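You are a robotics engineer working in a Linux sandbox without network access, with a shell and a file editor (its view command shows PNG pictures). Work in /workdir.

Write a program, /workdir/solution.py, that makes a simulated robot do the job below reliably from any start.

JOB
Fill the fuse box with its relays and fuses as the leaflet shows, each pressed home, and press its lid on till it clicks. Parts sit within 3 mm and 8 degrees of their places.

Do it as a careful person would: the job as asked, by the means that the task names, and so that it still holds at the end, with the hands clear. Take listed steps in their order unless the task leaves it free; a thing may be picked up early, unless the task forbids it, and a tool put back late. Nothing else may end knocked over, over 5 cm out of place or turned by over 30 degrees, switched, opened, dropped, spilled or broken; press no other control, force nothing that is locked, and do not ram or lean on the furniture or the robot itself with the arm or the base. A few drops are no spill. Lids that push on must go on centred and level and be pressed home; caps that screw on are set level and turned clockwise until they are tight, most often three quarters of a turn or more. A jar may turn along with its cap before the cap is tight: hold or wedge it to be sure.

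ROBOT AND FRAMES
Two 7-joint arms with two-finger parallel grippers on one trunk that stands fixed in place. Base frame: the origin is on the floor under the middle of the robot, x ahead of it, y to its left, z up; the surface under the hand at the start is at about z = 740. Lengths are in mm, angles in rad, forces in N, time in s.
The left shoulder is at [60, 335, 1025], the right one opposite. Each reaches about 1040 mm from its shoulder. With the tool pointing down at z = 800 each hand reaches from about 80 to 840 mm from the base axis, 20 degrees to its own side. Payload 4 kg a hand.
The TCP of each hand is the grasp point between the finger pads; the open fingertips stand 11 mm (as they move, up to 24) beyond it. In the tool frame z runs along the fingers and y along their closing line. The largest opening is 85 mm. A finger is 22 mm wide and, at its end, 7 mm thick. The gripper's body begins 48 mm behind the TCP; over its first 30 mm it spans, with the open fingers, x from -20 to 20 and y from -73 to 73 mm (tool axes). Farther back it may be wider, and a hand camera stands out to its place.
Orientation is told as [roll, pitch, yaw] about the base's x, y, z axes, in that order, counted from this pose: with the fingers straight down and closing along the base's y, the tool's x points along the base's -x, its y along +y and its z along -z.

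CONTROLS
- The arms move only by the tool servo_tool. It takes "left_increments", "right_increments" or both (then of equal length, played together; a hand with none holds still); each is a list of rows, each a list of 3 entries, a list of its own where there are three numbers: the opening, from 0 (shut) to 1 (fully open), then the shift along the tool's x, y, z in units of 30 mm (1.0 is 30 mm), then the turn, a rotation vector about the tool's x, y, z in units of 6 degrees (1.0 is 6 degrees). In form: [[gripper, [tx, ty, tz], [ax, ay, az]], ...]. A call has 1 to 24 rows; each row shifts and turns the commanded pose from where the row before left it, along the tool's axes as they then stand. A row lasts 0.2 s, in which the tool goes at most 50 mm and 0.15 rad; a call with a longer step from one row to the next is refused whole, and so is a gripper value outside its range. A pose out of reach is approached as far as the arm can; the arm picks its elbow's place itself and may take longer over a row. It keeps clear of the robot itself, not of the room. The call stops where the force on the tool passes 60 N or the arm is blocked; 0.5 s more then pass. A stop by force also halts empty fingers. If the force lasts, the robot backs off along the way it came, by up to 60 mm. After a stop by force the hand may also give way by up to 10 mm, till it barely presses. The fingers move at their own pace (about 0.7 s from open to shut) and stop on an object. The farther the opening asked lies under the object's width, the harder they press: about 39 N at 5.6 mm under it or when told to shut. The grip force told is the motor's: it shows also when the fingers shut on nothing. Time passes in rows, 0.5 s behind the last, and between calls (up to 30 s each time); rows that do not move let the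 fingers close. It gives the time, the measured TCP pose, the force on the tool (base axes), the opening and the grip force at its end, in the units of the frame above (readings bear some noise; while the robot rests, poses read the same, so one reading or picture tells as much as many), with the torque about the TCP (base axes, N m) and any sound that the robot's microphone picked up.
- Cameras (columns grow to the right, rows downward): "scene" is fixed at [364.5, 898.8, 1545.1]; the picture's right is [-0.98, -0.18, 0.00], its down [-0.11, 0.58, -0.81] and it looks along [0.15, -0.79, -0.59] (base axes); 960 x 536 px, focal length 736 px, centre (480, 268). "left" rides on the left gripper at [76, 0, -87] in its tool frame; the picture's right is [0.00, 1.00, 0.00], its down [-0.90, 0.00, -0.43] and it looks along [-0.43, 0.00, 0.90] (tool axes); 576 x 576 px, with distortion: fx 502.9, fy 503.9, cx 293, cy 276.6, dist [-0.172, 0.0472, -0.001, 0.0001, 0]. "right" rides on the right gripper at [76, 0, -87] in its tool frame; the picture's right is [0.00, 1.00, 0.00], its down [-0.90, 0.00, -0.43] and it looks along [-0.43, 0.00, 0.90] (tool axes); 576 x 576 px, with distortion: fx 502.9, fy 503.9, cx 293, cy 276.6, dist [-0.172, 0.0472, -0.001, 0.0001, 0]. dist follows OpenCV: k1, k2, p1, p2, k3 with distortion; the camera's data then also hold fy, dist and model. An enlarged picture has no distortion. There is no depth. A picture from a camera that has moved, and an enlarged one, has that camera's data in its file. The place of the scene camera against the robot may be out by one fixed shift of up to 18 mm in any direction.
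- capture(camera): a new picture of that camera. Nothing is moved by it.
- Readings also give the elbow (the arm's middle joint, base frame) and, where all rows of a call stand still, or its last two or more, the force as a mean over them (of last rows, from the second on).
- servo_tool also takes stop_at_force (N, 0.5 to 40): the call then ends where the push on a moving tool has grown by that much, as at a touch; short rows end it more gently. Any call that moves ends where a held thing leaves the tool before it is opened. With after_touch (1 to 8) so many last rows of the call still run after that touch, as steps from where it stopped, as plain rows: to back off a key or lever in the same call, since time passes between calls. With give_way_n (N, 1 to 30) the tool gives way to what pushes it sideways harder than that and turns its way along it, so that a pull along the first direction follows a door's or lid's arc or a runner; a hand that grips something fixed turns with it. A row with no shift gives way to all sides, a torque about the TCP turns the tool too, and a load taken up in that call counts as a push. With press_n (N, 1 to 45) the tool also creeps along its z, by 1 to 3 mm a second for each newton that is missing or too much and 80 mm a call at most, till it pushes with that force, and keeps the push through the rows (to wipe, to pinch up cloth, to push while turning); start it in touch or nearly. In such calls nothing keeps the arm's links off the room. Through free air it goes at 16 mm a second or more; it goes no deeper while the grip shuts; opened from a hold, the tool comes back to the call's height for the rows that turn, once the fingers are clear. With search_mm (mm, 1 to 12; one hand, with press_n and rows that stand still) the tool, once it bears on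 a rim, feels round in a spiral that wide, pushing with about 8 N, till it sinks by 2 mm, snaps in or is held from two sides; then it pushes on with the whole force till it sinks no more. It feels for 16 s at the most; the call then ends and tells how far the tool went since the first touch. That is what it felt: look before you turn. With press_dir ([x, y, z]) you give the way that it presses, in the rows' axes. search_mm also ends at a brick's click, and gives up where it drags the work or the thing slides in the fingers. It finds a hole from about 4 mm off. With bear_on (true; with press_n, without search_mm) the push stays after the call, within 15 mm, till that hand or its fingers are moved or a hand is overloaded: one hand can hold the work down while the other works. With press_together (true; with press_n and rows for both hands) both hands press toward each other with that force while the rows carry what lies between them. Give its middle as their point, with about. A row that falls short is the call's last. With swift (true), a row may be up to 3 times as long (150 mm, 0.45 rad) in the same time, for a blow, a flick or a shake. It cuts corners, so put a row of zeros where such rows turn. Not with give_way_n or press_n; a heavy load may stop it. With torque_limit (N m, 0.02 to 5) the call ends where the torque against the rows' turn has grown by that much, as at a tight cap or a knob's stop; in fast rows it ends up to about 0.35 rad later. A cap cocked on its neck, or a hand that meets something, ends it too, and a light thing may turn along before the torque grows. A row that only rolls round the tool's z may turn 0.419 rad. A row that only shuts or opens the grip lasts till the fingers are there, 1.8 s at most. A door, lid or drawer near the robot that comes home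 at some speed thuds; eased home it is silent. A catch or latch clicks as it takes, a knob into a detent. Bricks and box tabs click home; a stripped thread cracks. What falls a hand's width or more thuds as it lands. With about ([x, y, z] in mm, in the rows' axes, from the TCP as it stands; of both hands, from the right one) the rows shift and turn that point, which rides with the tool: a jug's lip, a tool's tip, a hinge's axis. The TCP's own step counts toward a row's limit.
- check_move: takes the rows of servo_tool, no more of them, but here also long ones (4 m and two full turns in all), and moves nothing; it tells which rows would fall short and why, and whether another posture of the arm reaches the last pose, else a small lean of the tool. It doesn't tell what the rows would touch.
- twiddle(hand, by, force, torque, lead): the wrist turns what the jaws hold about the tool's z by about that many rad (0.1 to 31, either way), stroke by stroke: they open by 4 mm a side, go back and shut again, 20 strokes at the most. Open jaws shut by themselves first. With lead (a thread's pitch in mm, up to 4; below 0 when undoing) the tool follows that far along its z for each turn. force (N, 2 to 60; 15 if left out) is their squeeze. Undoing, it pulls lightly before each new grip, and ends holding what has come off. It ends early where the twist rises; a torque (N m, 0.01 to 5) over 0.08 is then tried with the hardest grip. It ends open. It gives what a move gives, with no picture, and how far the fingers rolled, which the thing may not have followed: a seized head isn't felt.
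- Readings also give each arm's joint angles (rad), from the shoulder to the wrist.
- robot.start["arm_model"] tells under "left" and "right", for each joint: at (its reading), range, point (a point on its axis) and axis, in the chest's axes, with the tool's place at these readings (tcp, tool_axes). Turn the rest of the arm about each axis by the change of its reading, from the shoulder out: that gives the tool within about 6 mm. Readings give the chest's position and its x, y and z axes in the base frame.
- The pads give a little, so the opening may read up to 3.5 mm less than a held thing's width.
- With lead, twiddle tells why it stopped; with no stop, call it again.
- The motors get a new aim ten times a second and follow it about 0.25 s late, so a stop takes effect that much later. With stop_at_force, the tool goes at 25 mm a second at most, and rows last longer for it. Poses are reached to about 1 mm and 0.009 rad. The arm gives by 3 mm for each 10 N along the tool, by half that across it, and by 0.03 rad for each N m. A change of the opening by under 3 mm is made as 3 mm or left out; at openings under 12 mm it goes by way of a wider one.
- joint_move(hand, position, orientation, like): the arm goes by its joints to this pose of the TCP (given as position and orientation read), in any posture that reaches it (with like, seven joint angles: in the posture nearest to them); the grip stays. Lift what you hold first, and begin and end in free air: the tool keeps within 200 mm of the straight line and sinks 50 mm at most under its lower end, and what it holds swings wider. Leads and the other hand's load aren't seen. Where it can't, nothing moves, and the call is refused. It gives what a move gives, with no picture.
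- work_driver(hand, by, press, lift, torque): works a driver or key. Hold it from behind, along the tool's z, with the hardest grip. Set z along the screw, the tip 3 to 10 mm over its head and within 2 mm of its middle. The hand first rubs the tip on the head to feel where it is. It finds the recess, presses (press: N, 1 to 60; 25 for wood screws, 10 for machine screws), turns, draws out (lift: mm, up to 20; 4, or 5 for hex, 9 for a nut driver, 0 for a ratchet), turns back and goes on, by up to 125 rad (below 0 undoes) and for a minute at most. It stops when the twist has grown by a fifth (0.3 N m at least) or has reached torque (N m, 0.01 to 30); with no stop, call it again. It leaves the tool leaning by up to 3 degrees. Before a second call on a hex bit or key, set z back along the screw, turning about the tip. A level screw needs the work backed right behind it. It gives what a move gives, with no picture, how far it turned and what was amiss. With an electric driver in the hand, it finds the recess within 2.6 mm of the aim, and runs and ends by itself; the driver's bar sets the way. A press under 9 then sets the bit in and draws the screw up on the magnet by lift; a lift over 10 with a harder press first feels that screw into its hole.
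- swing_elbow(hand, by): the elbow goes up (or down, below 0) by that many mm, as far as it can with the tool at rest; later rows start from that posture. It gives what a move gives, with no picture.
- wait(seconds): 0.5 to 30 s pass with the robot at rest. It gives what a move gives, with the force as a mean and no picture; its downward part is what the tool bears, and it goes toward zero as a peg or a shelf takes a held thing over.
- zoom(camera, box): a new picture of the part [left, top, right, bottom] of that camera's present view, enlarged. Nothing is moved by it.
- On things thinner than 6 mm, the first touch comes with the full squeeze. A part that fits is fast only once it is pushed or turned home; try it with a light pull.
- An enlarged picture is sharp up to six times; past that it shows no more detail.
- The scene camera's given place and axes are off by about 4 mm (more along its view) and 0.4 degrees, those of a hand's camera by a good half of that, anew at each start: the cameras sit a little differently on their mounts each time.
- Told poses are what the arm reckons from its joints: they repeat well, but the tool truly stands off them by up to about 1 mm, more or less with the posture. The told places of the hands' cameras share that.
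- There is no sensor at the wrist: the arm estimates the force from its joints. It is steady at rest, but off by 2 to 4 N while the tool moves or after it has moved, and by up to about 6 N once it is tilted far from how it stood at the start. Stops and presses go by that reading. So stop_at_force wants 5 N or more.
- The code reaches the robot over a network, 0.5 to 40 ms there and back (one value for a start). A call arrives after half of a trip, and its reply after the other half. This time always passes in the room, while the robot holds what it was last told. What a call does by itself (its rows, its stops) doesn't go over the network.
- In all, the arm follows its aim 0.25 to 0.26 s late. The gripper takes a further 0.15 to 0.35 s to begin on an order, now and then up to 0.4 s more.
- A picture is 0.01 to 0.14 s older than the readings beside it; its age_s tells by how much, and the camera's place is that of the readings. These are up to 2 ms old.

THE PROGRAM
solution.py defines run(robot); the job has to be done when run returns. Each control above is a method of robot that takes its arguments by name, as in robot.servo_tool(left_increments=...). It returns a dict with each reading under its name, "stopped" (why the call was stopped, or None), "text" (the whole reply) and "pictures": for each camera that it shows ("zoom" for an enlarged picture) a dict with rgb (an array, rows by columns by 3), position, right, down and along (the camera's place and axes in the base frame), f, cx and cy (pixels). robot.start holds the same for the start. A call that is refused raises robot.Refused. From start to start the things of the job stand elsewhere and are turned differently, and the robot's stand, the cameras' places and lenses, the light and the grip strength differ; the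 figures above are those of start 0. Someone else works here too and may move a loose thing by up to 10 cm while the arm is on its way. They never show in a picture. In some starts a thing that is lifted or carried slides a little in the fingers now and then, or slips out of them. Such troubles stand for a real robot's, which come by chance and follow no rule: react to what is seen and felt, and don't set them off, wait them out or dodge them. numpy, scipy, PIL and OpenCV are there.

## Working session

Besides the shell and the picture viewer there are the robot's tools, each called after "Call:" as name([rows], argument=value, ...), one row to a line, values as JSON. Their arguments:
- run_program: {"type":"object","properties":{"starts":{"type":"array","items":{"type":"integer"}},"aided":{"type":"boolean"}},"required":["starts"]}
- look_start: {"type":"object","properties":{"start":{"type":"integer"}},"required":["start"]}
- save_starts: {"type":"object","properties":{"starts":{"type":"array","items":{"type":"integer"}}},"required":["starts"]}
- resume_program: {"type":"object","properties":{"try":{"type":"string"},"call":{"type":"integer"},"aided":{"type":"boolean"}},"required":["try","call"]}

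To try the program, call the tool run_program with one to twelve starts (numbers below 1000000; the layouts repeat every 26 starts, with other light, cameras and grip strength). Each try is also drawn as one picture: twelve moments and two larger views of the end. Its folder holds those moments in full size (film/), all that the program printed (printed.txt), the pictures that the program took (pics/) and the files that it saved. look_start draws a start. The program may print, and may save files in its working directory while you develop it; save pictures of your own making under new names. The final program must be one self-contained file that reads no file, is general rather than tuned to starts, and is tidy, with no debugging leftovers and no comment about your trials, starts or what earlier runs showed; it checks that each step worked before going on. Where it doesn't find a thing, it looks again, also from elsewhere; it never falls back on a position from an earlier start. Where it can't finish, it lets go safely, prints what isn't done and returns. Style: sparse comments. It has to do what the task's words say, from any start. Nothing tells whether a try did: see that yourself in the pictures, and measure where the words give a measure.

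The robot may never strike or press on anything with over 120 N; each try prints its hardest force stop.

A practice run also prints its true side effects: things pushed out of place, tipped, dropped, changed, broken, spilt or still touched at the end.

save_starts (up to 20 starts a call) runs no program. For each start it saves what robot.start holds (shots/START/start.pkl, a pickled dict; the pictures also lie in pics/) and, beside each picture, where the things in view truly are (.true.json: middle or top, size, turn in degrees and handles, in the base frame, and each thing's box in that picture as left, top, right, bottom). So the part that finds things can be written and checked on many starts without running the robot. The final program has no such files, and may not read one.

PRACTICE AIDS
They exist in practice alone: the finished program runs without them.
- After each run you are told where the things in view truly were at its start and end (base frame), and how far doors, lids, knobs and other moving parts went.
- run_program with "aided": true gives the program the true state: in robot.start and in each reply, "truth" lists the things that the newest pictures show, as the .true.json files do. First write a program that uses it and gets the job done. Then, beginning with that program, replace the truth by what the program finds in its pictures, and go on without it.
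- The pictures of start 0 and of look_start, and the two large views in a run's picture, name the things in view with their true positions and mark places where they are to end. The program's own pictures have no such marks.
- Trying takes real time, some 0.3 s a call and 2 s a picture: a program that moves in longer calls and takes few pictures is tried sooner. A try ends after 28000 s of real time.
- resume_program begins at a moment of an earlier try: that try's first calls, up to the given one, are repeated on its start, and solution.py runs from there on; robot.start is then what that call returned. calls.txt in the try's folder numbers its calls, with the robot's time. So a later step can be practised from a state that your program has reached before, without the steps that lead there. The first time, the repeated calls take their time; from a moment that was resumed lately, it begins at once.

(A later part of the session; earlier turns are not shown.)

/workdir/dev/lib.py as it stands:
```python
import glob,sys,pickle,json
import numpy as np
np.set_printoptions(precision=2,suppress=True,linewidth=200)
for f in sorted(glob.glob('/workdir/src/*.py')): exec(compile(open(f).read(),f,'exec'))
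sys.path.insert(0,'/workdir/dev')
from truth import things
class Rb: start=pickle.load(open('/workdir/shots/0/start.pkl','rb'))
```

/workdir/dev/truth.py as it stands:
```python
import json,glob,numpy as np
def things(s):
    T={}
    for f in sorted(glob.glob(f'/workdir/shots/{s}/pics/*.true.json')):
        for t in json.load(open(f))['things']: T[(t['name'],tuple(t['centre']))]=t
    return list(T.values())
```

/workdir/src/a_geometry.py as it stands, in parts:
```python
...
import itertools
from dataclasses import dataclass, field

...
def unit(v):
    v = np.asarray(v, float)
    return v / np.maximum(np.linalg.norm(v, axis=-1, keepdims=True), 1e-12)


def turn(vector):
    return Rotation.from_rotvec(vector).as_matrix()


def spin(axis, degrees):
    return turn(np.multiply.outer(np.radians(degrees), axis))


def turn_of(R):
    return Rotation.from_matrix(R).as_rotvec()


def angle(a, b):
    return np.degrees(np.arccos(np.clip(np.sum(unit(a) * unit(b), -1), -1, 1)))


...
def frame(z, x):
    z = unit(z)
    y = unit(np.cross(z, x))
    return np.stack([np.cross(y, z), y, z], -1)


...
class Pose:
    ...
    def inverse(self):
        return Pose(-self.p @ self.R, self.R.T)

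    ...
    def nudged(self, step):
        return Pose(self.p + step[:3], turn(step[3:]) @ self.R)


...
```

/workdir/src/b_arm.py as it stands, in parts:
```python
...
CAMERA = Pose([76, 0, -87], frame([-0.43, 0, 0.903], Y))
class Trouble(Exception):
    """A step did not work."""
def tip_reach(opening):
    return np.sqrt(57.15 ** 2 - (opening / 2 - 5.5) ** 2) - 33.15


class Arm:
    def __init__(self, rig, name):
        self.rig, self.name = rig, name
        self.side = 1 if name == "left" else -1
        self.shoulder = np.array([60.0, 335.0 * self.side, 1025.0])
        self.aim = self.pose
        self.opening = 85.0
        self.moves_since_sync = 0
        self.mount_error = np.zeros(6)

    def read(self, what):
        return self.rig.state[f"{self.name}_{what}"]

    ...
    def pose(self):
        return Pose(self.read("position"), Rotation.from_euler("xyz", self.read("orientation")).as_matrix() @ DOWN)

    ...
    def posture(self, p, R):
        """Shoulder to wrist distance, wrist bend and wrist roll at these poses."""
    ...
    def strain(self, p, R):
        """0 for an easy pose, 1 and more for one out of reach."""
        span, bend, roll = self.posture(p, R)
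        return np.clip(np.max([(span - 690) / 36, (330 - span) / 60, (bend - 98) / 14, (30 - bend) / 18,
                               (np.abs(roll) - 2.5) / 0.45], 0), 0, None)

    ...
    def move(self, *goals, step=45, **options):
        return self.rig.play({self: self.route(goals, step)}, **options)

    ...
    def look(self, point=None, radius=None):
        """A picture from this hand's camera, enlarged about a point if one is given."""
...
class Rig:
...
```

```bash
cd /workdir; cat >> src/a_geometry.py <<'E'
CORNERS = np.array(list(itertools.product((-1.0, 1.0), repeat=3)))


@dataclass
class Block:
    pose: Pose
    half: np.ndarray

    def corners(self):
        return self.pose(CORNERS * self.half)

    def at(self, pose):
        return Block(pose @ self.pose, self.half)

    def distance(self, points):
        over = np.abs((points - self.pose.p) @ self.pose.R) - self.half
        return np.linalg.norm(np.maximum(over, 0), axis=-1) + np.minimum(over.max(-1), 0)

    def hit(self, origin, rays):
        """How far along each ray the block begins; infinite where the ray misses it."""
        start, local = (origin - self.pose.p) @ self.pose.R, rays @ self.pose.R + 1e-12
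        a, b = (-self.half - start) / local, (self.half - start) / local
        enter, leave = np.minimum(a, b).max(-1), np.maximum(a, b).min(-1)
        return np.where((enter < leave) & (leave > 0), enter, np.inf)


def block(x, y, z):
    limits = np.array([x, y, z], float)
    return Block(Pose(limits.mean(1)), np.abs(limits[:, 1] - limits[:, 0]) / 2)


def hidden(origin, points, blocks, slack=0.5):
    far = np.linalg.norm(points - origin, axis=-1)
    rays = (points - origin) / far[..., None]
    return np.any([b.hit(origin, rays) < far - slack for b in blocks] + [far < 0], 0)
E
python - <<'E'
s=open('/workdir/src/b_arm.py').read()
s=s.replace('''class Arm:
''','''def fingers(opening):
    """Pad, backing, knuckle and link of each finger, in the tool frame."""
    tip, gap = tip_reach(opening), opening / 2
    shapes = [(11, gap, gap + 7.5, tip - 37.5, tip), (7.5, gap + 7.5, gap + 14.5, tip - 40, tip - 6),
              (15, gap, gap + 34, tip - 60, tip - 41), (18, max(gap - 14, 0), 73, -80, tip - 50)]
    return [block((-x, x), (side * y0, side * y1), (z0, z1)) for x, y0, y1, z0, z1 in shapes for side in (-1, 1)]


HAND_BODY = [block((-20, 20), (-43, 43), (-100, -48)), block((-46, 46), (-46, 46), (-310, -100)),
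             block((20, 100), (-21, 21), (-118, -82)), block((-56, -20), (-22, 22), (-122, -82)),
             block((35, 83), (-48, 48), (-172, -134))]


class Arm:
''')
open('/workdir/src/b_arm.py','w').write(s)
E
cat > src/c_view.py <<'E'


# ---------------------------------------------------------------- pictures

def sample(image, pixels):
    flat = np.asarray(pixels, np.float32).reshape(-1, 2)
    padded = np.resize(flat, (len(flat) // 1024 + 1, 1024, 2))
    values = cv2.remap(image, padded, None, cv2.INTER_LINEAR, borderMode=cv2.BORDER_REPLICATE)
    return values.reshape(-1, *image.shape[2:])[:len(flat)].reshape(*np.shape(pixels)[:-1], *image.shape[2:])


class View:
    def __init__(self, picture, arm):
        self.arm, self.rgb = arm, picture["rgb"]
        self.told = Pose(picture["position"], frame(picture["along"], picture["right"]))
        self.f, self.centre = picture["f"], np.array([picture["cx"], picture["cy"]]) - 0.5
        self.size = self.rgb.shape[0]
        self.tool = arm.pose
        self.fingers = [b.at(self.tool) for b in fingers(arm.width)]
        self.place()

    def place(self):
        self.camera = self.told @ Pose(self.arm.mount_error[:3], turn(self.arm.mount_error[3:]))

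    @cached_property
    def tones(self):
        return np.sqrt(cv2.GaussianBlur(self.rgb.astype(np.float32), (0, 0), 0.8) + 10)

    def project(self, points):
        v = (points - self.camera.p) @ self.camera.R
        return self.centre + self.f * v[..., :2] / np.maximum(v[..., 2:], 1e-3)

    def rays(self, pixels):
        xy = (np.asarray(pixels, float) - self.centre) / self.f
        return unit(np.concatenate([xy, np.ones_like(xy[..., :1])], -1) @ self.camera.R.T)

    def on_level(self, pixels, height):
        rays = self.rays(pixels)
        return self.camera.p + rays * (height - self.camera.p[2]) / np.minimum(rays[..., 2:], -1e-3)

    def scale(self, point):
        """Pixels to the millimetre at a point."""
        return self.f / np.maximum((point - self.camera.p) @ self.camera.R[:, 2], 1)

    def shows(self, points, screens=(), margin=4):
        inside = np.all(np.abs(self.project(points) - self.size / 2) < self.size / 2 - margin, -1)
        padded = [Block(b.pose, b.half + 1) for b in self.fingers]
        return inside & ~hidden(self.camera.p, points, padded + list(screens))

    def edges(self, points, along, reach, bright=None):
        """Seeks edges within reach (mm) of points: gives each one's pixel, way across and contrast."""
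        pixels = self.project(points)
        way = unit(self.project(points + 0.1 * along) - pixels)
        across = way[:, ::-1] * [-1, 1]
        span = max(2.0, reach * self.scale(points.mean(0)))
        steps = np.linspace(-span - 1, span + 1, 2 * int(min(span * 1.5, 24)) + 5)
        line = pixels[:, None] + across[:, None] * steps[:, None]
        profile = np.mean([sample(self.tones, line + k * way[:, None]) for k in (-1.5, 0, 1.5)], 0)
        slope = profile[:, 2:] - profile[:, :-2]
        if bright is None:
            slope = np.linalg.norm(slope, axis=-1)
        else:
            sense = np.sign(np.sum((self.project(points + 0.1 * bright) - pixels) * across, -1))
            slope = np.maximum(slope.max(-1) * (sense[:, None] > 0), -slope.min(-1) * (sense[:, None] < 0)).clip(0)
        steps, rows = steps[1:-1], np.arange(len(points))
        best = 1 + np.argmax((np.sqrt(slope) * np.exp(-0.5 * (steps / span) ** 2))[:, 1:-1], 1)
        a, b, c = (slope[rows, best + k] for k in (-1, 0, 1))
        offset = steps[best] + (steps[1] - steps[0]) * np.clip(0.5 * (a - c) / np.minimum(a - 2 * b + c, -1e-6), -1, 1)
        return pixels + across * offset[:, None], way, b * (b >= np.maximum(a, c))

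    def planes(self, pixels, way):
        return unit(np.cross(self.rays(pixels), self.rays(pixels + way)))


def view_pose(target, azimuth, incline, distance, roll=0.0):
    """The tool pose whose camera faces the target, which shows above the fingers."""
    ray = spin(Z, azimuth) @ spin(Y, -incline) @ -Z
    R = frame(ray, spin(Z, azimuth) @ Y) @ spin(Z, roll) @ spin(X, -7)
    return Pose(target - distance * ray, R) @ CAMERA.inverse()


def solve(jacobian, misses, weights, prior_misses, prior_spread):
    """One weighted least-squares step with a Gaussian prior."""
    stiffness = np.diag(1 / np.square(prior_spread)) if np.ndim(prior_spread) == 1 else np.linalg.inv(prior_spread)
    weighted = jacobian.T * weights
    return -np.linalg.solve(weighted @ jacobian + stiffness, weighted @ misses + stiffness @ prior_misses)


def gap_between(pose, other):
    return np.r_[pose.p - other.p, turn_of(pose.R @ other.R.T)]
E
cat > src/d_box.py <<'E'


# ---------------------------------------------------------------- the fuse box

# Box frame: the middle of its top, x to the rear. Marks: middle and size of each printed tab and bar.
MARKS = ([(-60.5, y, 3.5, 14) for y in range(-75, 76, 25)] + [(-13, y, 1.8, 12) for y in (-76, 76)]
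         + [(27.5, y, 1.8, 22) for y in (-66, -22, 22, 66)])
BOX_TOP = 784.0


def outline(marks, pitch=1.5):
    """Points on the edges of flat rectangles, with the way along each edge and the way in."""
    rows = []
    for x, y, dx, dy in marks:
        for inward, along, depth, length in ((X, Y, dx, dy), (Y, X, dy, dx)):
            count = int((length - 1.5) / pitch) + 1
            for side, s in itertools.product((-1, 1), (np.arange(count) - (count - 1) / 2) * pitch):
                rows.append([[x, y, 0] + along * s - side * inward * depth / 2, along, side * inward])
    return np.array(rows).transpose(1, 0, 2)


MARK_EDGES = outline(MARKS)


def flatten(view, pose, x, y):
    """The picture laid out on the xy plane of a pose, and where it is in sight."""
    points = pose(np.stack(np.meshgrid(x, y, 0, indexing="ij"), -1)[:, :, 0])
    return sample(view.rgb, view.project(points)).astype(np.float32), view.shows(points)


def mark_pattern(x, y):
    pattern = np.zeros((len(x), len(y)), np.float32)
    for mx, my, dx, dy in MARKS:
        pattern += np.outer(np.clip(dx / 2 + 0.5 - np.abs(x - mx), 0, 1), np.clip(dy / 2 + 0.5 - np.abs(y - my), 0, 1))
    return cv2.GaussianBlur(pattern, (0, 0), 1)


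def match_box(view, guess, reach, turns=(0,)):
    """Slides the pattern of marks over the picture: gives the likeness and the pose."""
    pattern = mark_pattern(np.arange(-64, 65), np.arange(-92, 93))
    found = []
    for degrees in turns:
        pose = Pose(guess.p, guess.R @ spin(Z, degrees))
        image, seen = flatten(view, pose, np.arange(-64 - reach, 65 + reach), np.arange(-92 - reach, 93 + reach))
        light = image.max(-1)
        light = np.where(seen, light, np.percentile(light, 25)).astype(np.float32)
        _, likeness, _, (j, i) = cv2.minMaxLoc(cv2.matchTemplate(light, pattern, cv2.TM_CCOEFF_NORMED))
        found.append((likeness, pose @ Pose([i - reach, j - reach, 0])))
    return max(found, key=lambda f: f[0])


def mark_edges(view, pose, reach, screens=()):
    points, along, inward = MARK_EDGES[:, view.shows(pose(MARK_EDGES[0]), screens)]
    if len(points) < 12:
        return np.zeros((0, 3)), np.zeros((0, 2)), np.zeros((0, 2))
    pixels, way, contrast = view.edges(pose(points), along @ pose.R.T, reach, inward @ pose.R.T)
    clear = contrast > 0.4 * np.median(contrast) + 0.2
    return points[clear], pixels[clear], way[clear]


def fit_box(view, guess, spread, screens=()):
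    """The pose near the guess that puts the marks where one picture shows them, and their edges."""
    pose = guess
    for reach in (1.6, 1.2, 0.8, 0.6):
        points, pixels, way = mark_edges(view, pose, reach, screens)
        planes = view.planes(pixels, way)
        for _ in range(3):
            world = pose(points)
            misses = np.sum(planes * (world - view.camera.p), -1)
            weights = 4 / (1 + (misses / (0.3 * reach)) ** 2)
            pose = pose.nudged(solve(np.c_[planes, np.cross(world - pose.p, planes)], misses, weights,
                                     gap_between(pose, guess), spread))
    good = np.abs(misses) < 0.4
    return pose, (points[good], pixels[good], way[good])


def calibrate(views, box):
    """Finds the box and how each camera sits on its mount from pictures of the marks."""
    sightings = []
    for view in views:
        if view.shows(box(MARK_EDGES[0])).mean() > 0.5 and angle(view.camera.p - box.p, Z) < 52:
            _, edges = fit_box(view, match_box(view, box, 10)[1], np.array([3, 3, 3, 0.02, 0.02, 0.02]))
            if len(edges[0]) > 0.4 * MARK_EDGES.shape[1]:
                sightings.append((view, *edges))
    arms = sorted({view.arm for view in views}, key=lambda arm: arm.name)
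    if any(sum(view.arm is arm for view, *_ in sightings) < 3 for arm in arms):
        raise Trouble("the marks on the fuse box are not clear enough")
    level = Pose(box.p, frame(Z, box.R[:, 0]))
    spread = np.r_[50, 50, 5, 2e-4, 2e-4, 1, ([2] * 3 + [0.005] * 3) * len(arms)]
    for _ in range(6):
        rows, misses, weights = [], [], []
        for view, points, pixels, way in sightings:
            planes, world, first = view.planes(pixels, way), box(points), 6 + 6 * arms.index(view.arm)
            row = np.zeros((len(points), len(spread)))
            row[:, :6] = np.c_[planes, np.cross(world - box.p, planes)]
            row[:, first:first + 6] = -np.c_[planes @ view.camera.R, np.cross(world - view.camera.p, planes) @ view.camera.R]
            rows.append(row)
            misses.append(np.sum(planes * (world - view.camera.p), -1))
            weights.append(np.full(len(points), 60 / len(points)))
        step = solve(np.vstack(rows), np.concatenate(misses), np.concatenate(weights),
                     np.concatenate([gap_between(box, level)] + [arm.mount_error for arm in arms]), spread)
        box = box.nudged(step[:6])
        for k, arm in enumerate(arms):
            arm.mount_error = arm.mount_error + step[6 + 6 * k:12 + 6 * k]
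        for view in views:
            view.place()
    DEBUG("calibration", box.p, turn_of(box.R) * 1e3, [(a.name, a.mount_error * [1, 1, 1, 1e3, 1e3, 1e3]) for a in arms], [(s[0].arm.name[0], len(m), round(float(np.sqrt(np.mean(m ** 2))), 2)) for s, m in zip(sightings, misses)])
    return box
E
sed -i 's/^from dataclasses import dataclass, field$/from dataclasses import dataclass, field\nfrom functools import cached_property/' src/a_geometry.py
cat > dev/dbg.py <<'E'


import pickle, time
np.set_printoptions(precision=2, suppress=True, linewidth=220)
def DEBUG(*a): print(*a)
E
cat >> dev/lib.py <<'E'
exec(open('/workdir/dev/dbg.py').read())
def undist(p):
    K=np.array([[p['f'],0,p['cx']-.5],[0,p['fy'],p['cy']-.5],[0,0,1]]); K2=K.copy(); K2[1,1]=p['f']
    q=dict(p); q['rgb']=cv2.undistort(p['rgb'],K,np.array(p['dist']),None,K2); return q
E
cat > /tmp/t.py <<'E'
exec(open('/workdir/dev/lib.py').read())
for s in range(26):
    Rb.start=pickle.load(open(f'/workdir/shots/{s}/start.pkl','rb')); rig=Rig(Rb)
    v=View(undist(Rb.start['pictures']['right']),rig.right); t=time.time()
    l,b=match_box(v,Pose([620,-150,784]),200,range(-12,13,3))
    b2,e=fit_box(v,b,np.array([3,3,3,.02,.02,.02]))
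    print(s,round(l,2),b.p,turn_of(b.R)[2].round(2),b2.p,turn_of(b2.R)*1e3,len(e[0]),MARK_EDGES.shape[1],round(time.time()-t,1))
E
python /tmp/t.py
```

```text
0 0.59 [ 600. -189.  784.] 0.0 [ 599.28 -189.27  784.9 ] [-0.58 -4.71 -2.19] 180 310 2.8
1 0.61 [651. -89. 784.] 0.0 [649.56 -89.2  786.55] [  0.19 -16.25  -1.54] 175 310 2.8
2 0.56 [ 599. -136.  784.] 0.0 [ 600.64 -135.5   781.08] [ 1.3  -6.39 -2.59] 144 310 2.8
3 0.57 [ 596. -192.  784.] 0.0 [ 597.24 -191.62  782.44] [-6.02 -4.97 -3.25] 210 310 2.8
4 0.61 [ 596. -188.  784.] 0.0 [ 596.06 -188.15  783.16] [ 3.05 10.39  2.55] 101 310 2.8
5 0.61 [ 649. -193.  784.] 0.0 [ 648.75 -193.26  784.69] [-0.76 -6.24 -1.94] 169 310 2.9
6 0.6 [ 651. -139.  784.] 0.0 [ 650.23 -139.49  785.45] [ -1.73 -12.41   1.23] 198 310 2.6
7 0.63 [599. -89. 784.] 0.0 [598.89 -88.97 784.42] [-0.44  1.46  3.55] 127 310 2.9
8 0.61 [651. -90. 784.] 0.0 [649.86 -90.29 785.25] [-5.66 -1.34 -1.66] 199 310 2.9
9 0.6 [599. -92. 784.] 0.0 [597.81 -92.4  785.78] [  2.59 -14.4   -2.95] 145 310 2.9
10 0.61 [649. -89. 784.] 0.0 [649.45 -89.13 782.8 ] [3.04 8.82 3.43] 98 310 2.9
11 0.57 [601. -89. 784.] 0.0 [599.57 -88.62 785.29] [ -3.82 -12.47  -2.62] 128 310 2.9
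12 0.6 [ 597. -139.  784.] 0.0 [ 596.39 -138.74  784.43] [10.33 -6.77 -0.79] 192 310 2.9
13 0.62 [ 649. -138.  784.] 0.0 [ 647.82 -138.12  784.61] [-3.84  4.61 -2.54] 123 310 2.9
14 0.64 [ 601. -240.  784.] 0.0 [ 600.19 -240.09  785.41] [ 2.64 -7.37  6.25] 118 310 2.9
15 0.62 [598. -92. 784.] 0.0 [597.6  -92.38 784.83] [-5.96 -6.57 -2.01] 196 310 3.0
16 0.61 [ 651. -190.  784.] 0.0 [ 649.91 -190.06  786.28] [  6.35 -16.84  -0.48] 141 310 2.9
17 0.57 [ 600. -142.  784.] 0.0 [ 598.76 -142.04  788.08] [-1.68 -2.64 -3.3 ] 125 310 2.9
18 0.6 [ 647. -189.  784.] 0.0 [ 646.04 -188.27  785.74] [  6.44 -13.94   5.37] 133 310 3.0
19 0.54 [ 599. -139.  784.] 0.0 [ 600.76 -138.95  781.77] [10.2   1.89  4.02] 187 310 2.8
20 0.61 [ 600. -193.  784.] 0.0 [ 598.74 -192.99  785.67] [-5.1 -4.6 -0.4] 165 310 2.8
21 0.57 [656. -87. 784.] 0.0 [653.74 -87.35 788.28] [ -1.27 -21.23  -0.22] 111 310 2.9
22 0.62 [ 650. -138.  784.] 0.0 [ 650.01 -138.25  784.51] [  0.07 -17.7    2.47] 152 310 2.9
23 0.61 [ 601. -191.  784.] 0.0 [ 599.98 -191.17  785.8 ] [  6.93 -11.1    1.47] 216 310 2.8
24 0.57 [ 599. -242.  784.] 0.0 [ 598.55 -241.52  784.51] [ 1.12 -3.96 -0.01] 225 310 2.7
25 0.58 [ 597. -188.  784.] 0.0 [ 597.95 -188.57  781.33] [1.51 1.44 0.63] 230 310 3.0
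```

```bash
cd /workdir; python - <<'E'
s=open('src/c_view.py').read()
old=s[s.index("        best = 1 + np.argmax"):s.index("    def planes")]
new='''        peaks = slope[:, 1:-1] * (slope[:, 1:-1] >= np.maximum(slope[:, :-2], slope[:, 2:]))
        best = 1 + np.argmax(np.sqrt(peaks) * np.exp(-0.5 * (steps[1:-1] / span) ** 2), 1)
        a, b, c = (slope[rows, best + k] for k in (-1, 0, 1))
        offset = steps[best] + (steps[1] - steps[0]) * np.clip(0.5 * (a - c) / np.minimum(a - 2 * b + c, -1e-6), -1, 1)
        return pixels + across * offset[:, None], way, peaks[rows, best - 1]

'''
s=s.replace(old,new); open('src/c_view.py','w').write(s)
E
python /tmp/t.py | head -8
cat > dev/s1.py <<'E'


SURVEY = {"right": [(0, 0, 0, 18.5, 190), (0, 0, -90, 18.5, 190), (-90, -100, 0, 20, 350), (70, -80, 0, 28, 350), (60, -120, 180, 3, 350),
                    (60, 90, 180, 3, 340), (40, 70, 90, 25, 330), (-90, 100, 90, 28, 340), (0, 0, 90, 30, 200)],
          "left": [(-110, 240, 0, 22, 350), (70, 250, 0, 30, 350), (0, 30, -30, 42, 270), (0, 30, -90, 30, 290), (60, 230, -80, 25, 330),
                   (70, 290, 180, 5, 330), (-70, 210, 180, 18, 330), (0, 30, -60, 30, 240)]}
LOG = []
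def keep(view, tag):
    LOG.append(dict(tag=tag, arm=view.arm.name, rgb=view.rgb, told=(view.told.p, view.told.R), f=view.f, centre=view.centre, tool=(view.tool.p, view.tool.R), width=view.arm.width))
    return view
def run(robot):
    rig = Rig(robot)
    v = keep(rig.right.look(), 'first')
    _, box = match_box(v, Pose([620, -150, BOX_TOP]), 200, range(-12, 13, 3))
    views = [v, keep(rig.left.look(), 'first')]
    parked = {rig.left: Pose([400, 330, 980], DOWN), rig.right: Pose([400, -380, 980], DOWN)}
    rig.left.move(parked[rig.left])
    for arm in (rig.right, rig.left):
        for k, (dx, dy, az, inc, d) in enumerate(SURVEY[arm.name]):
            options = [(view_pose(box([dx, dy, -14]), az, inc, d, roll), abs(roll) / 400) for roll in ((0, 45, -45, 90, -90, 180) if k < 7 or arm is rig.right else (90, -90, -135))]
            pose = min(options, key=lambda o: arm.strain(o[0].p, o[0].R) + o[1])[0]
            ok = arm.move(pose, settle=2)
            print(arm.name, k, ok, rig.state['time'], pose.p, gap_between(arm.pose, pose) * [1, 1, 1, 1e3, 1e3, 1e3], np.array(arm.posture(pose.p, pose.R)), arm.read('joint angles'), [rig.state[k] for k in rig.state if 'reach' in k], rig.state['stopped'])
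            views.append(keep(arm.look(), 'survey'))
        arm.move(arm.aim + [0, 0, max(0, 950 - arm.aim.p[2])], parked[arm])
    pickle.dump(LOG, open('log.pkl', 'wb'))
    box = calibrate(views, box)
E
cat src/*.py dev/dbg.py dev/s1.py > solution.py
```

```text
0 0.59 [ 600. -189.  784.] 0.0 [ 599.09 -189.37  785.3 ] [-1.56 -8.96 -2.32] 266 310 2.8
1 0.61 [651. -89. 784.] 0.0 [649.28 -89.29 787.01] [  2.8  -15.7   -0.03] 215 310 2.8
2 0.56 [ 599. -136.  784.] 0.0 [ 600.48 -135.63  781.25] [ -4.02 -10.47  -5.79] 182 310 2.8
3 0.57 [ 596. -192.  784.] 0.0 [ 597.39 -191.57  782.31] [-6.54 -9.26 -3.45] 243 310 2.9
4 0.61 [ 596. -188.  784.] 0.0 [ 595.51 -187.37  785.92] [  1.29 -11.5    3.42] 127 310 2.8
5 0.61 [ 649. -193.  784.] 0.0 [ 648.71 -193.21  784.86] [ -5.56 -11.19  -2.05] 227 310 2.8
6 0.6 [ 651. -139.  784.] 0.0 [ 650.4  -139.51  785.35] [ -2.7  -17.59   0.89] 228 310 2.8
7 0.63 [599. -89. 784.] 0.0 [598.3  -89.22 786.52] [ -1.14 -17.32   2.53] 177 310 2.9
```

Call:
run_program(starts=[0,8,14,21])

```text
start 0: the program ran to its end; ended at 68 s after 42 calls; force stops 0; side effects: none; picture: runs/016_start0/film.png
truly, at the start (base frame, mm): black cube relay middle [742.0, -131.0, 754.0], turned 63.0 degrees; green cube relay middle [737.0, 131.0, 754.0], turned -18.0 degrees; black cube relay middle [717.0, -45.0, 762.0], turned 9.0 degrees; grey cube relay middle [663.0, 78.0, 772.0], turned -90.0 degrees; blue slim relay middle [738.0, -226.0, 748.0], turned 87.0 degrees; brown slim relay middle [711.0, 21.0, 756.0], turned 9.0 degrees; large orange fuse middle [604.0, 58.0, 765.0], turned -90.0 degrees; large red fuse middle [496.0, 154.0, 752.0], turned 34.0 degrees; large green fuse middle [600.0, 177.0, 749.0], turned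 114.0 degrees; small red fuse middle [590.0, -59.0, 751.0], turned -79.0 degrees; small blue fuse middle [506.0, 93.0, 751.0], turned -137.0 degrees; small yellow fuse middle [519.0, -58.0, 751.0], turned -31.0 degrees; small white fuse middle [541.0, 187.0, 743.0], turned 141.0 degrees; small red fuse middle [482.0, -138.0, 743.0], turned -96.0 degrees; small purple fuse middle [450.0, -9.0, 743.0], turned 81.0 degrees; small blue fuse middle [486.0, -112.0, 746.0], turned 140.0 degrees
truly, at the end (base frame, mm): black cube relay middle [742.0, -131.0, 754.0], turned 63.0 degrees; green cube relay middle [737.0, 131.0, 754.0], turned -18.0 degrees; black cube relay middle [717.0, -45.0, 762.0], turned 9.0 degrees; grey cube relay middle [663.0, 78.0, 772.0], turned -90.0 degrees; blue slim relay middle [738.0, -226.0, 748.0], turned 87.0 degrees; brown slim relay middle [711.0, 21.0, 756.0], turned 9.0 degrees; large orange fuse middle [604.0, 58.0, 765.0], turned -90.0 degrees; large red fuse middle [496.0, 154.0, 752.0], turned 34.0 degrees; large green fuse middle [600.0, 177.0, 749.0], turned 114.0 degrees; small red fuse middle [590.0, -59.0, 751.0], turned -79.0 degrees; small blue fuse middle [506.0, 93.0, 751.0], turned -137.0 degrees; small yellow fuse middle [519.0, -58.0, 751.0], turned -31.0 degrees; small white fuse middle [541.0, 187.0, 743.0], turned 141.0 degrees; small red fuse middle [482.0, -138.0, 743.0], turned -96.0 degrees; small purple fuse middle [450.0, -9.0, 743.0], turned 81.0 degrees; small blue fuse middle [486.0, -112.0, 746.0], turned 140.0 degrees
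6 -309.   1015.41] [-0.06  0.1  -0.21  0.   -2.11  1.59] [565.64  66.44   0.53] [-0.321, 0.524, -0.597, 1.391, 0.384, 1.056, -0.321] [] None
right 5 True 22.0 [ 627.74  -99.   1005.42] [ 0.46  0.6  -0.42 -1.93 -2.12  1.06] [607.28  69.95   0.82] [0.168, 0.641, -0.527, 1.208, 0.494, 1.161, -0.721] [] None
right 6 True 25.3 [ 640.   -173.05  991.3 ] [ 0.2  -0.05  0.4   0.91  0.    0.2 ] [653.73  83.85   2.06] [0.098, 0.747, -0.248, 0.958, 0.058, 1.419, -1.857] [] None
right 7 True 26.9 [ 510.   -159.26  997.  ] [ 0.1  -0.34 -0.1   2.55 -3.95 -2.46] [542.95  69.95   2.23] [0.042, 0.436, -0.321, 1.499, -0.026, 1.166, -1.892] [] None
right 8 True 28.6 [ 600.   -197.14  873.16] [ 0.4   0.24 -0.16 -0.36 -1.96 -4.2 ] [565.92  59.17   2.05] [-0.038, 0.744, -0.297, 1.398, 0.003, 0.983, -1.756] [] None
left 0 True 39.2 [ 440.11   51.   1012.37] [-0.11 -0.8  -0.57  0.    0.73 -2.  ] [546.55  74.24   2.13] [0.182, 0.485, -0.745, 1.475, 0.384, 1.278, 2.175] [] None
left 1 True 41.0 [ 586.86   61.   1003.07] [ 0.54 -0.4  -0.67  2.94  0.35 -2.4 ] [608.58  73.22   2.28] [0.19, 0.67, -0.656, 1.196, 0.548, 1.264, 2.304] [] None
left 2 True 42.9 [ 533.97 -120.88  921.24] [ 0.63 -0.72 -0.34  1.89  3.29  3.6 ] [567.75  45.94   2.37] [0.456, 0.77, -0.663, 1.382, 0.815, 0.853, 2.306] [] None
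left 3 True 51.0 [568.51 -94.57 944.58] [-0.21 -0.53 -0.28 -0.67  2.05  1.59] [594.87  50.32  -1.82] [0.792, 0.681, 0.253, 1.29, -0.342, 0.855, -1.286] [] None
left 4 True 53.4 [650.61  94.23 991.3 ] [-0.41 -0.23 -0.7  -0.21 -4.07 -1.28] [677.5   85.88  -2.3 ] [0.503, 0.819, 0.461, 0.841, -0.44, 1.497, -1.902] [] None
left 5 True 56.9 [645.11 101.   996.44] [ 0.09 -0.3  -0.24 -2.92  1.98  0.9 ] [626.23  72.49  -0.76] [0.515, 0.649, 0.199, 1.127, -0.044, 1.157, -0.358] [] None
left 6 True 58.5 [556.68  21.   996.24] [-0.18 -0.5  -0.24  2.   -1.91  1.61] [649.28  85.37  -0.81] [0.63, 0.698, 0.157, 1.009, -0.094, 1.433, -0.501] [] None
left 7 True 60.8 [ 528.08 -123.5   885.54] [ 0.12 -0.7   0.26 -4.62  3.75  2.25] [503.86  33.71  -2.5 ] [1.157, 0.689, 0.442, 1.679, -0.15, 0.258, -1.368] [] None
calibration [ 598.59 -189.41  783.53] [0.   0.   1.48] [('left', array([2.15, 0.14, 0.44, 1.69, 4.29, 0.3 ])), ('right', array([-0.59, -0.35, -0.05,  2.25,  0.07, -2.5 ]))] [('r', 272, 0.25), ('r', 310, 0.11), ('r', 295, 0.19), ('r', 275, 0.23), ('r', 204, 0.2), ('r', 246, 0.24), ('r', 256, 0.22), ('r', 255, 0.21), ('r', 216, 0.22), ('r', 310, 0.22), ('l', 304, 0.31), ('l', 299, 0.33), ('l', 310, 0.28)]

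start 8: the program ran to its end; ended at 66 s after 42 calls; force stops 0; side effects: none; picture: runs/016_start8/film.png
truly, at the start (base frame, mm): black cube relay middle [683.0, 34.0, 762.0], turned -60.0 degrees; green cube relay middle [713.0, 228.0, 772.0], turned -90.0 degrees; black cube relay middle [793.0, 130.0, 754.0], turned -132.0 degrees; grey cube relay middle [775.0, 242.0, 760.0], turned 9.0 degrees; blue slim relay middle [809.0, 64.0, 748.0], turned 84.0 degrees; brown slim relay middle [801.0, -31.0, 748.0], turned 79.0 degrees; large orange fuse middle [529.0, 43.0, 747.0], turned -23.0 degrees; large red fuse middle [595.0, 283.0, 747.0], turned -132.0 degrees; large green fuse middle [539.0, 173.0, 750.0], turned -177.0 degrees; small red fuse middle [535.0, 203.0, 746.0], turned -45.0 degrees; small blue fuse middle [511.0, 275.0, 743.0], turned -48.0 degrees; small yellow fuse middle [551.0, 239.0, 751.0], turned 174.0 degrees; small white fuse middle [539.0, -44.0, 747.0], turned -180.0 degrees; small red fuse middle [503.0, -4.0, 743.0], turned -54.0 degrees; small purple fuse middle [565.0, 115.0, 751.0], turned 93.0 degrees; small blue fuse middle [654.0, 236.0, 759.0], turned -1.0 degrees
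truly, at the end (base frame, mm): black cube relay middle [683.0, 34.0, 762.0], turned -60.0 degrees; green cube relay middle [713.0, 228.0, 772.0], turned -90.0 degrees; black cube relay middle [793.0, 130.0, 754.0], turned -132.0 degrees; grey cube relay middle [775.0, 242.0, 760.0], turned 9.0 degrees; blue slim relay middle [809.0, 64.0, 748.0], turned 84.0 degrees; brown slim relay middle [801.0, -31.0, 748.0], turned 79.0 degrees; large orange fuse middle [529.0, 43.0, 747.0], turned -23.0 degrees; large red fuse middle [595.0, 283.0, 747.0], turned -132.0 degrees; large green fuse middle [539.0, 173.0, 750.0], turned -177.0 degrees; small red fuse middle [535.0, 203.0, 746.0], turned -45.0 degrees; small blue fuse middle [511.0, 275.0, 743.0], turned -48.0 degrees; small yellow fuse middle [551.0, 239.0, 751.0], turned 174.0 degrees; small white fuse middle [539.0, -44.0, 747.0], turned -180.0 degrees; small red fuse middle [503.0, -4.0, 743.0], turned -54.0 degrees; small purple fuse middle [565.0, 115.0, 751.0], turned 93.0 degrees; small blue fuse middle [654.0, 236.0, 759.0], turned -1.0 degrees
 679.26 -210.   1015.41] [ 0.04  0.3  -0.01 -1.93 -1.11 -2.13] [622.13  71.44   0.59] [0.232, 0.609, 0.026, 1.141, 0.049, 1.127, -0.232] [] None
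right 5 True 22.9 [ 678.74    0.   1005.42] [ 0.06  0.5   0.28 -1.93 -2.11 -4.13] [690.95  81.17   0.74] [0.572, 0.846, 0.063, 0.721, 0.096, 1.344, -0.552] [] None
right 6 True 25.2 [659.51 -85.88 985.79] [-0.41  0.08  0.41  2.11 -1.49 -3.96] [618.06  62.9    1.49] [0.384, 0.651, 0.103, 1.171, -0.213, 1.049, -1.068] [] None
right 7 True 27.4 [561.   -60.26 997.  ] [-0.6   0.96  0.3   2.55 -2.97 -6.3 ] [614.61  75.36   2.28] [0.548, 0.604, 0.258, 1.199, -0.314, 1.306, -1.84] [] None
right 8 True 29.2 [651.   -98.14 873.16] [ 0.4   0.04  0.24 -0.35  1.96  0.6 ] [634.66  66.55   2.1 ] [0.377, 0.881, 0.218, 1.079, -0.394, 1.176, -1.66] [] None
left 0 True 39.5 [ 491.11  150.   1012.37] [ 0.09 -0.4   0.03  0.    0.73 -2.  ] [540.1   74.8    2.31] [-0.056, 0.459, -0.712, 1.497, 0.346, 1.251, 2.443] [] None
left 1 True 41.2 [ 637.86  160.   1003.07] [-0.06  0.2   0.13  0.    0.35  0.  ] [613.15  73.25   2.46] [0.002, 0.675, -0.63, 1.173, 0.501, 1.241, 2.529] [] None
left 2 True 43.2 [584.97 -21.88 921.24] [-0.37 -0.42  0.26  2.57 -2.88  2.2 ] [542.35  42.84   2.51] [0.222, 0.712, -0.665, 1.497, 0.742, 0.744, 2.512] [] None
left 3 True 52.5 [651.    -6.86 951.1 ] [-0.4  -0.04  0.2  -1.65  2.94  1.19] [692.99  82.36  -2.18] [0.546, 0.941, 0.363, 0.712, -0.487, 1.466, -1.868] [] None
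left 4 True 54.5 [668.55 199.41 985.79] [-0.15 -0.71 -0.49 -1.61  0.39  0.43] [594.77  61.08  -1.55] [0.312, 0.599, 0.284, 1.285, -0.342, 1.023, -0.965] [] None
left 5 True 57.1 [696.11 200.   996.44] [-0.51 -0.6   0.16  1.95 -0.02 -0.13] [640.76  73.47  -0.56] [0.29, 0.691, 0.134, 1.045, -0.042, 1.178, -0.183] [] None
left 6 True 58.7 [607.68 120.   996.24] [-0.88 -0.5  -0.04  0.   -0.91  1.59] [649.77  86.14  -0.64] [0.415, 0.7, 0.108, 1.002, -0.066, 1.435, -0.326] [] None
left 7 True 63.6 [656.22  20.04 885.54] [-0.42 -0.34  0.96 -0.46 -2.12  1.15] [633.84  57.8    2.46] [-0.091, 1.058, -0.763, 1.066, 0.068, 1.004, 2.377] [] None
calibration [647.85 -90.48 782.92] [-0.04 -0.03  0.37] [('left', array([  0.02,  -2.  ,   3.2 ,  -7.96, -10.73,   3.07])), ('right', array([-0.01, -3.03,  0.59, -0.35, -1.93, -0.05]))] [('r', 267, 0.34), ('r', 310, 0.19), ('r', 299, 0.44), ('r', 246, 0.32), ('r', 309, 0.2), ('r', 231, 0.25), ('r', 247, 0.35), ('r', 284, 0.26), ('r', 218, 0.38), ('r', 310, 0.29), ('l', 269, 0.53), ('l', 265, 0.88), ('l', 293, 0.76)]

start 14: the program ran to its end; ended at 66 s after 42 calls; force stops 0; side effects: none; picture: runs/016_start14/film.png
truly, at the start (base frame, mm): black cube relay middle [663.0, -22.0, 772.0], turned -90.0 degrees; green cube relay middle [725.0, 59.0, 759.0], turned 0.0 degrees; black cube relay middle [742.0, -116.0, 754.0], turned -106.0 degrees; grey cube relay middle [663.0, 28.0, 772.0], turned -90.0 degrees; blue slim relay middle [727.0, -349.0, 751.0], turned -20.0 degrees; brown slim relay middle [710.0, -230.0, 756.0], turned 4.0 degrees; large orange fuse middle [511.0, -108.0, 752.0], turned -157.0 degrees; large red fuse middle [630.0, 131.0, 748.0], turned 31.0 degrees; large green fuse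 middle [434.0, -99.0, 744.0], turned -84.0 degrees; small red fuse middle [590.0, -114.0, 751.0], turned -53.0 degrees; small blue fuse middle [500.0, -174.0, 751.0], turned 177.0 degrees; small yellow fuse middle [588.0, 121.0, 746.0], turned 108.0 degrees; small white fuse middle [501.0, -74.0, 751.0], turned -155.0 degrees; small red fuse middle [492.0, 24.0, 749.0], turned -180.0 degrees; small purple fuse middle [473.0, -6.0, 743.0], turned 55.0 degrees; small blue fuse middle [458.0, 121.0, 743.0], turned -37.0 degrees
truly, at the end (base frame, mm): black cube relay middle [663.0, -22.0, 772.0], turned -90.0 degrees; green cube relay middle [725.0, 59.0, 759.0], turned 0.0 degrees; black cube relay middle [742.0, -116.0, 754.0], turned -106.0 degrees; grey cube relay middle [663.0, 28.0, 772.0], turned -90.0 degrees; blue slim relay middle [727.0, -349.0, 751.0], turned -20.0 degrees; brown slim relay middle [710.0, -230.0, 756.0], turned 4.0 degrees; large orange fuse middle [511.0, -108.0, 752.0], turned -157.0 degrees; large red fuse middle [630.0, 131.0, 748.0], turned 31.0 degrees; large green fuse middle [434.0, -99.0, 744.0], turned -84.0 degrees; small red fuse middle [590.0, -114.0, 751.0], turned -53.0 degrees; small blue fuse middle [500.0, -174.0, 751.0], turned 177.0 degrees; small yellow fuse middle [588.0, 121.0, 746.0], turned 108.0 degrees; small white fuse middle [501.0, -74.0, 751.0], turned -155.0 degrees; small red fuse middle [492.0, 24.0, 749.0], turned -180.0 degrees; small purple fuse middle [473.0, -6.0, 743.0], turned 55.0 degrees; small blue fuse middle [458.0, 121.0, 743.0], turned -37.0 degrees
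1015.41] [-0.16 -0.6  -0.31  1.93  0.89  0.13] [566.45  66.2    0.43] [-0.333, 0.497, -0.431, 1.388, 0.241, 1.033, -0.12] [] None
right 5 True 20.1 [ 628.74 -150.   1005.42] [ 0.46  0.1  -0.22 -1.93  0.89 -2.13] [590.16  68.13   0.77] [0.131, 0.574, -0.393, 1.286, 0.368, 1.094, -0.574] [] None
right 6 True 23.4 [ 641.   -224.05  991.3 ] [ 0.2  -0.35 -0.6  -1.09  3.97  1.66] [646.68  83.54   1.99] [0.07, 0.719, -0.108, 0.997, -0.042, 1.417, -1.714] [] None
right 7 True 24.9 [ 511.   -210.26  997.  ] [ 0.   -0.44 -0.3  -6.45 -1.96 -4.12] [534.41  70.53   2.15] [0.054, 0.401, -0.14, 1.534, -0.112, 1.182, -1.714] [] None
right 8 True 26.6 [ 601.   -248.14  873.16] [ 0.5  -0.16 -0.46 -6.35 -0.    0.2 ] [562.32  59.9    1.97] [-0.044, 0.721, -0.141, 1.412, -0.12, 1.004, -1.569] [] None
left 0 True 37.5 [ 441.11    0.   1012.37] [ 0.19 -0.7   0.43  0.    3.73 -2.  ] [575.33  76.24   2.1 ] [0.415, 0.518, -0.536, 1.351, 0.312, 1.309, 2.178] [] None
left 1 True 40.0 [ 587.86   10.   1003.07] [-0.56  0.   -0.17  0.   -0.65  0.  ] [633.92  76.09   2.25] [0.377, 0.698, -0.471, 1.08, 0.449, 1.286, 2.316] [] None
left 2 True 41.9 [ 534.97 -171.88  921.24] [-1.07  0.08  0.26 -1.1  -1.91 -0.4 ] [604.88  49.98   2.4 ] [0.635, 0.801, -0.478, 1.236, 0.667, 0.864, 2.384] [] None
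left 3 True 49.9 [ 569.51 -145.57  944.58] [-0.91 -0.23  0.62 -2.01  0.58 -1.29] [626.36  53.98  -1.83] [0.922, 0.77, 0.415, 1.148, -0.459, 0.942, -1.3] [] None
left 4 True 51.8 [618.55  49.41 985.79] [-0.65  0.19 -0.19  0.93 -1.2  -1.57] [593.28  60.17  -1.83] [0.74, 0.613, 0.518, 1.306, -0.412, 1.012, -1.182] [] None
left 5 True 54.4 [646.11  50.   996.44] [-0.71  0.6  -0.04 -1.94 -1.02  1.13] [647.81  75.26  -0.79] [0.651, 0.714, 0.339, 1.025, -0.134, 1.215, -0.382] [] None
left 6 True 55.9 [557.68 -30.   996.24] [-0.98  0.2  -0.34  0.   -0.91  2.59] [676.15  89.4   -0.82] [0.737, 0.787, 0.283, 0.85, -0.195, 1.518, -0.527] [] None
left 7 True 58.2 [ 529.08 -174.5   885.54] [-1.08  0.1   0.36 -1.22  2.66 -3.21] [543.97  36.25  -2.4 ] [1.264, 0.782, 0.559, 1.529, -0.305, 0.37, -1.309] [] None
calibration [ 599.33 -239.5   785.24] [ 0.01 -0.05 -0.08] [('left', array([-0.58, -2.08, -7.43,  1.7 , -3.61, -2.15])), ('right', array([-0.52,  1.38, -1.17,  6.14,  2.6 ,  6.09]))] [('r', 172, 0.66), ('r', 266, 0.24), ('r', 280, 0.23), ('r', 198, 0.47), ('r', 179, 0.31), ('r', 196, 0.27), ('r', 201, 0.33), ('r', 229, 0.33), ('r', 188, 0.33), ('r', 300, 0.29), ('l', 297, 0.3), ('l', 295, 0.28), ('l', 306, 0.24)]

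start 21: the program ran to its end; ended at 66 s after 42 calls; force stops 0; side effects: none; picture: runs/016_start21/film.png
truly, at the start (base frame, mm): black cube relay middle [804.0, -20.0, 754.0], turned 114.0 degrees; green cube relay middle [713.0, 228.0, 772.0], turned -90.0 degrees; black cube relay middle [792.0, 32.0, 754.0], turned -141.0 degrees; grey cube relay middle [768.0, 150.0, 762.0], turned 16.0 degrees; blue slim relay middle [652.0, 32.0, 756.0], turned -64.0 degrees; brown slim relay middle [778.0, -121.0, 751.0], turned 0.0 degrees; large orange fuse middle [552.0, 210.0, 752.0], turned 90.0 degrees; large red fuse middle [648.0, 278.0, 748.0], turned 131.0 degrees; large green fuse middle [550.0, 272.0, 750.0], turned 85.0 degrees; small red fuse middle [553.0, 154.0, 751.0], turned 75.0 degrees; small blue fuse middle [516.0, 40.0, 743.0], turned -59.0 degrees; small yellow fuse middle [509.0, 281.0, 743.0], turned -107.0 degrees; small white fuse middle [531.0, 114.0, 743.0], turned -102.0 degrees; small red fuse middle [534.0, -5.0, 745.0], turned 138.0 degrees; small purple fuse middle [605.0, 287.0, 743.0], turned 40.0 degrees; small blue fuse middle [555.0, 65.0, 751.0], turned 36.0 degrees
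truly, at the end (base frame, mm): black cube relay middle [804.0, -20.0, 754.0], turned 114.0 degrees; green cube relay middle [713.0, 228.0, 772.0], turned -90.0 degrees; black cube relay middle [792.0, 32.0, 754.0], turned -141.0 degrees; grey cube relay middle [768.0, 150.0, 762.0], turned 16.0 degrees; blue slim relay middle [652.0, 32.0, 756.0], turned -64.0 degrees; brown slim relay middle [778.0, -121.0, 751.0], turned 0.0 degrees; large orange fuse middle [552.0, 210.0, 752.0], turned 90.0 degrees; large red fuse middle [648.0, 278.0, 748.0], turned 131.0 degrees; large green fuse middle [550.0, 272.0, 750.0], turned 85.0 degrees; small red fuse middle [553.0, 154.0, 751.0], turned 75.0 degrees; small blue fuse middle [516.0, 40.0, 743.0], turned -59.0 degrees; small yellow fuse middle [509.0, 281.0, 743.0], turned -107.0 degrees; small white fuse middle [531.0, 114.0, 743.0], turned -102.0 degrees; small red fuse middle [534.0, -5.0, 745.0], turned 138.0 degrees; small purple fuse middle [605.0, 287.0, 743.0], turned 40.0 degrees; small blue fuse middle [555.0, 65.0, 751.0], turned 36.0 degrees

right 4 True 21.1 [ 685.26 -206.   1015.41] [-0.36 -0.1   0.59  3.86  0.88 -2.53] [628.12  72.04   0.58] [0.248, 0.623, 0.052, 1.114, 0.024, 1.141, -0.218] [] None
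right 5 True 23.3 [ 697.77  -27.49 1004.74] [-0.07 -0.01  0.16  0.28  1.68  1.13] [688.58  76.86  -0.2 ] [0.314, 0.855, -0.195, 0.728, 0.012, 1.312, 0.354] [] None
right 6 True 26.6 [665.51 -81.88 985.79] [ 0.29  0.58  0.41  2.12 -1.49  1.04] [624.43  63.64   1.48] [0.401, 0.67, 0.136, 1.138, -0.237, 1.066, -1.052] [] None
right 7 True 28.7 [567.   -56.26 997.  ] [-0.5   0.96  0.8   1.55 -4.93 -0.63] [620.96  76.11   2.27] [0.565, 0.625, 0.291, 1.166, -0.335, 1.325, -1.829] [] None
right 8 True 30.4 [657.   -94.14 873.16] [-0.1   0.44  0.64 -2.36 -1.96 -3.19] [641.36  67.56   2.1 ] [0.393, 0.895, 0.25, 1.051, -0.419, 1.19, -1.662] [] None
left 0 True 40.6 [ 497.11  154.   1012.37] [-0.31  0.    0.33 -2.    0.72  1.88] [543.35  75.06   2.32] [-0.096, 0.48, -0.764, 1.485, 0.377, 1.262, 2.431] [] None
left 1 True 42.3 [ 643.86  164.   1003.07] [ 0.74  0.4   0.53  1.96 -2.65  0.4 ] [617.08  73.61   2.48] [-0.023, 0.696, -0.675, 1.154, 0.538, 1.257, 2.522] [] None
left 2 True 44.3 [590.97 -17.88 921.24] [ 0.63 -0.02  0.16 -0.02 -3.69  0.4 ] [544.84  42.99   2.53] [0.187, 0.731, -0.709, 1.485, 0.775, 0.759, 2.508] [] None
left 3 True 52.3 [625.51   8.43 944.58] [ 0.19 -0.13 -0.08  1.48  1.45  1.53] [589.22  50.89  -1.62] [0.569, 0.668, 0.232, 1.309, -0.405, 0.887, -1.042] [] None
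left 4 True 54.2 [674.55 203.41 985.79] [ 0.05  0.59  0.71 -0.97 -2.37  4.42] [599.55  61.59  -1.53] [0.332, 0.614, 0.346, 1.264, -0.389, 1.045, -0.93] [] None
left 5 True 56.8 [702.11 204.   996.44] [0.39 0.4  0.26 1.94 0.98 2.06] [645.22  73.97  -0.54] [0.304, 0.707, 0.194, 1.019, -0.091, 1.194, -0.148] [] None
left 6 True 58.3 [613.68 124.   996.24] [-0.38  0.3   0.76  0.   -1.91  3.59] [653.51  86.69  -0.63] [0.429, 0.712, 0.168, 0.981, -0.106, 1.447, -0.295] [] None
left 7 True 63.2 [662.22  24.04 885.54] [0.28 0.36 0.26 3.69 0.51 5.78] [638.74  58.91   2.46] [-0.07, 1.051, -0.698, 1.037, 0.005, 1.026, 2.417] [] None
calibration [649.62 -88.32 785.12] [0.02 0.01 2.46] [('left', array([ 0.46,  1.05, -2.57,  8.38,  6.32, -3.55])), ('right', array([-0.7 , -0.15,  2.54,  8.91, -0.21, -1.94]))] [('r', 176, 0.59), ('r', 194, 0.9), ('r', 168, 1.19), ('r', 235, 0.48), ('r', 305, 0.46), ('r', 226, 0.43), ('r', 290, 0.51), ('r', 280, 0.31), ('r', 218, 0.95), ('r', 165, 1.43), ('l', 274, 0.38), ('l', 266, 0.66), ('l', 293, 0.61)]
```

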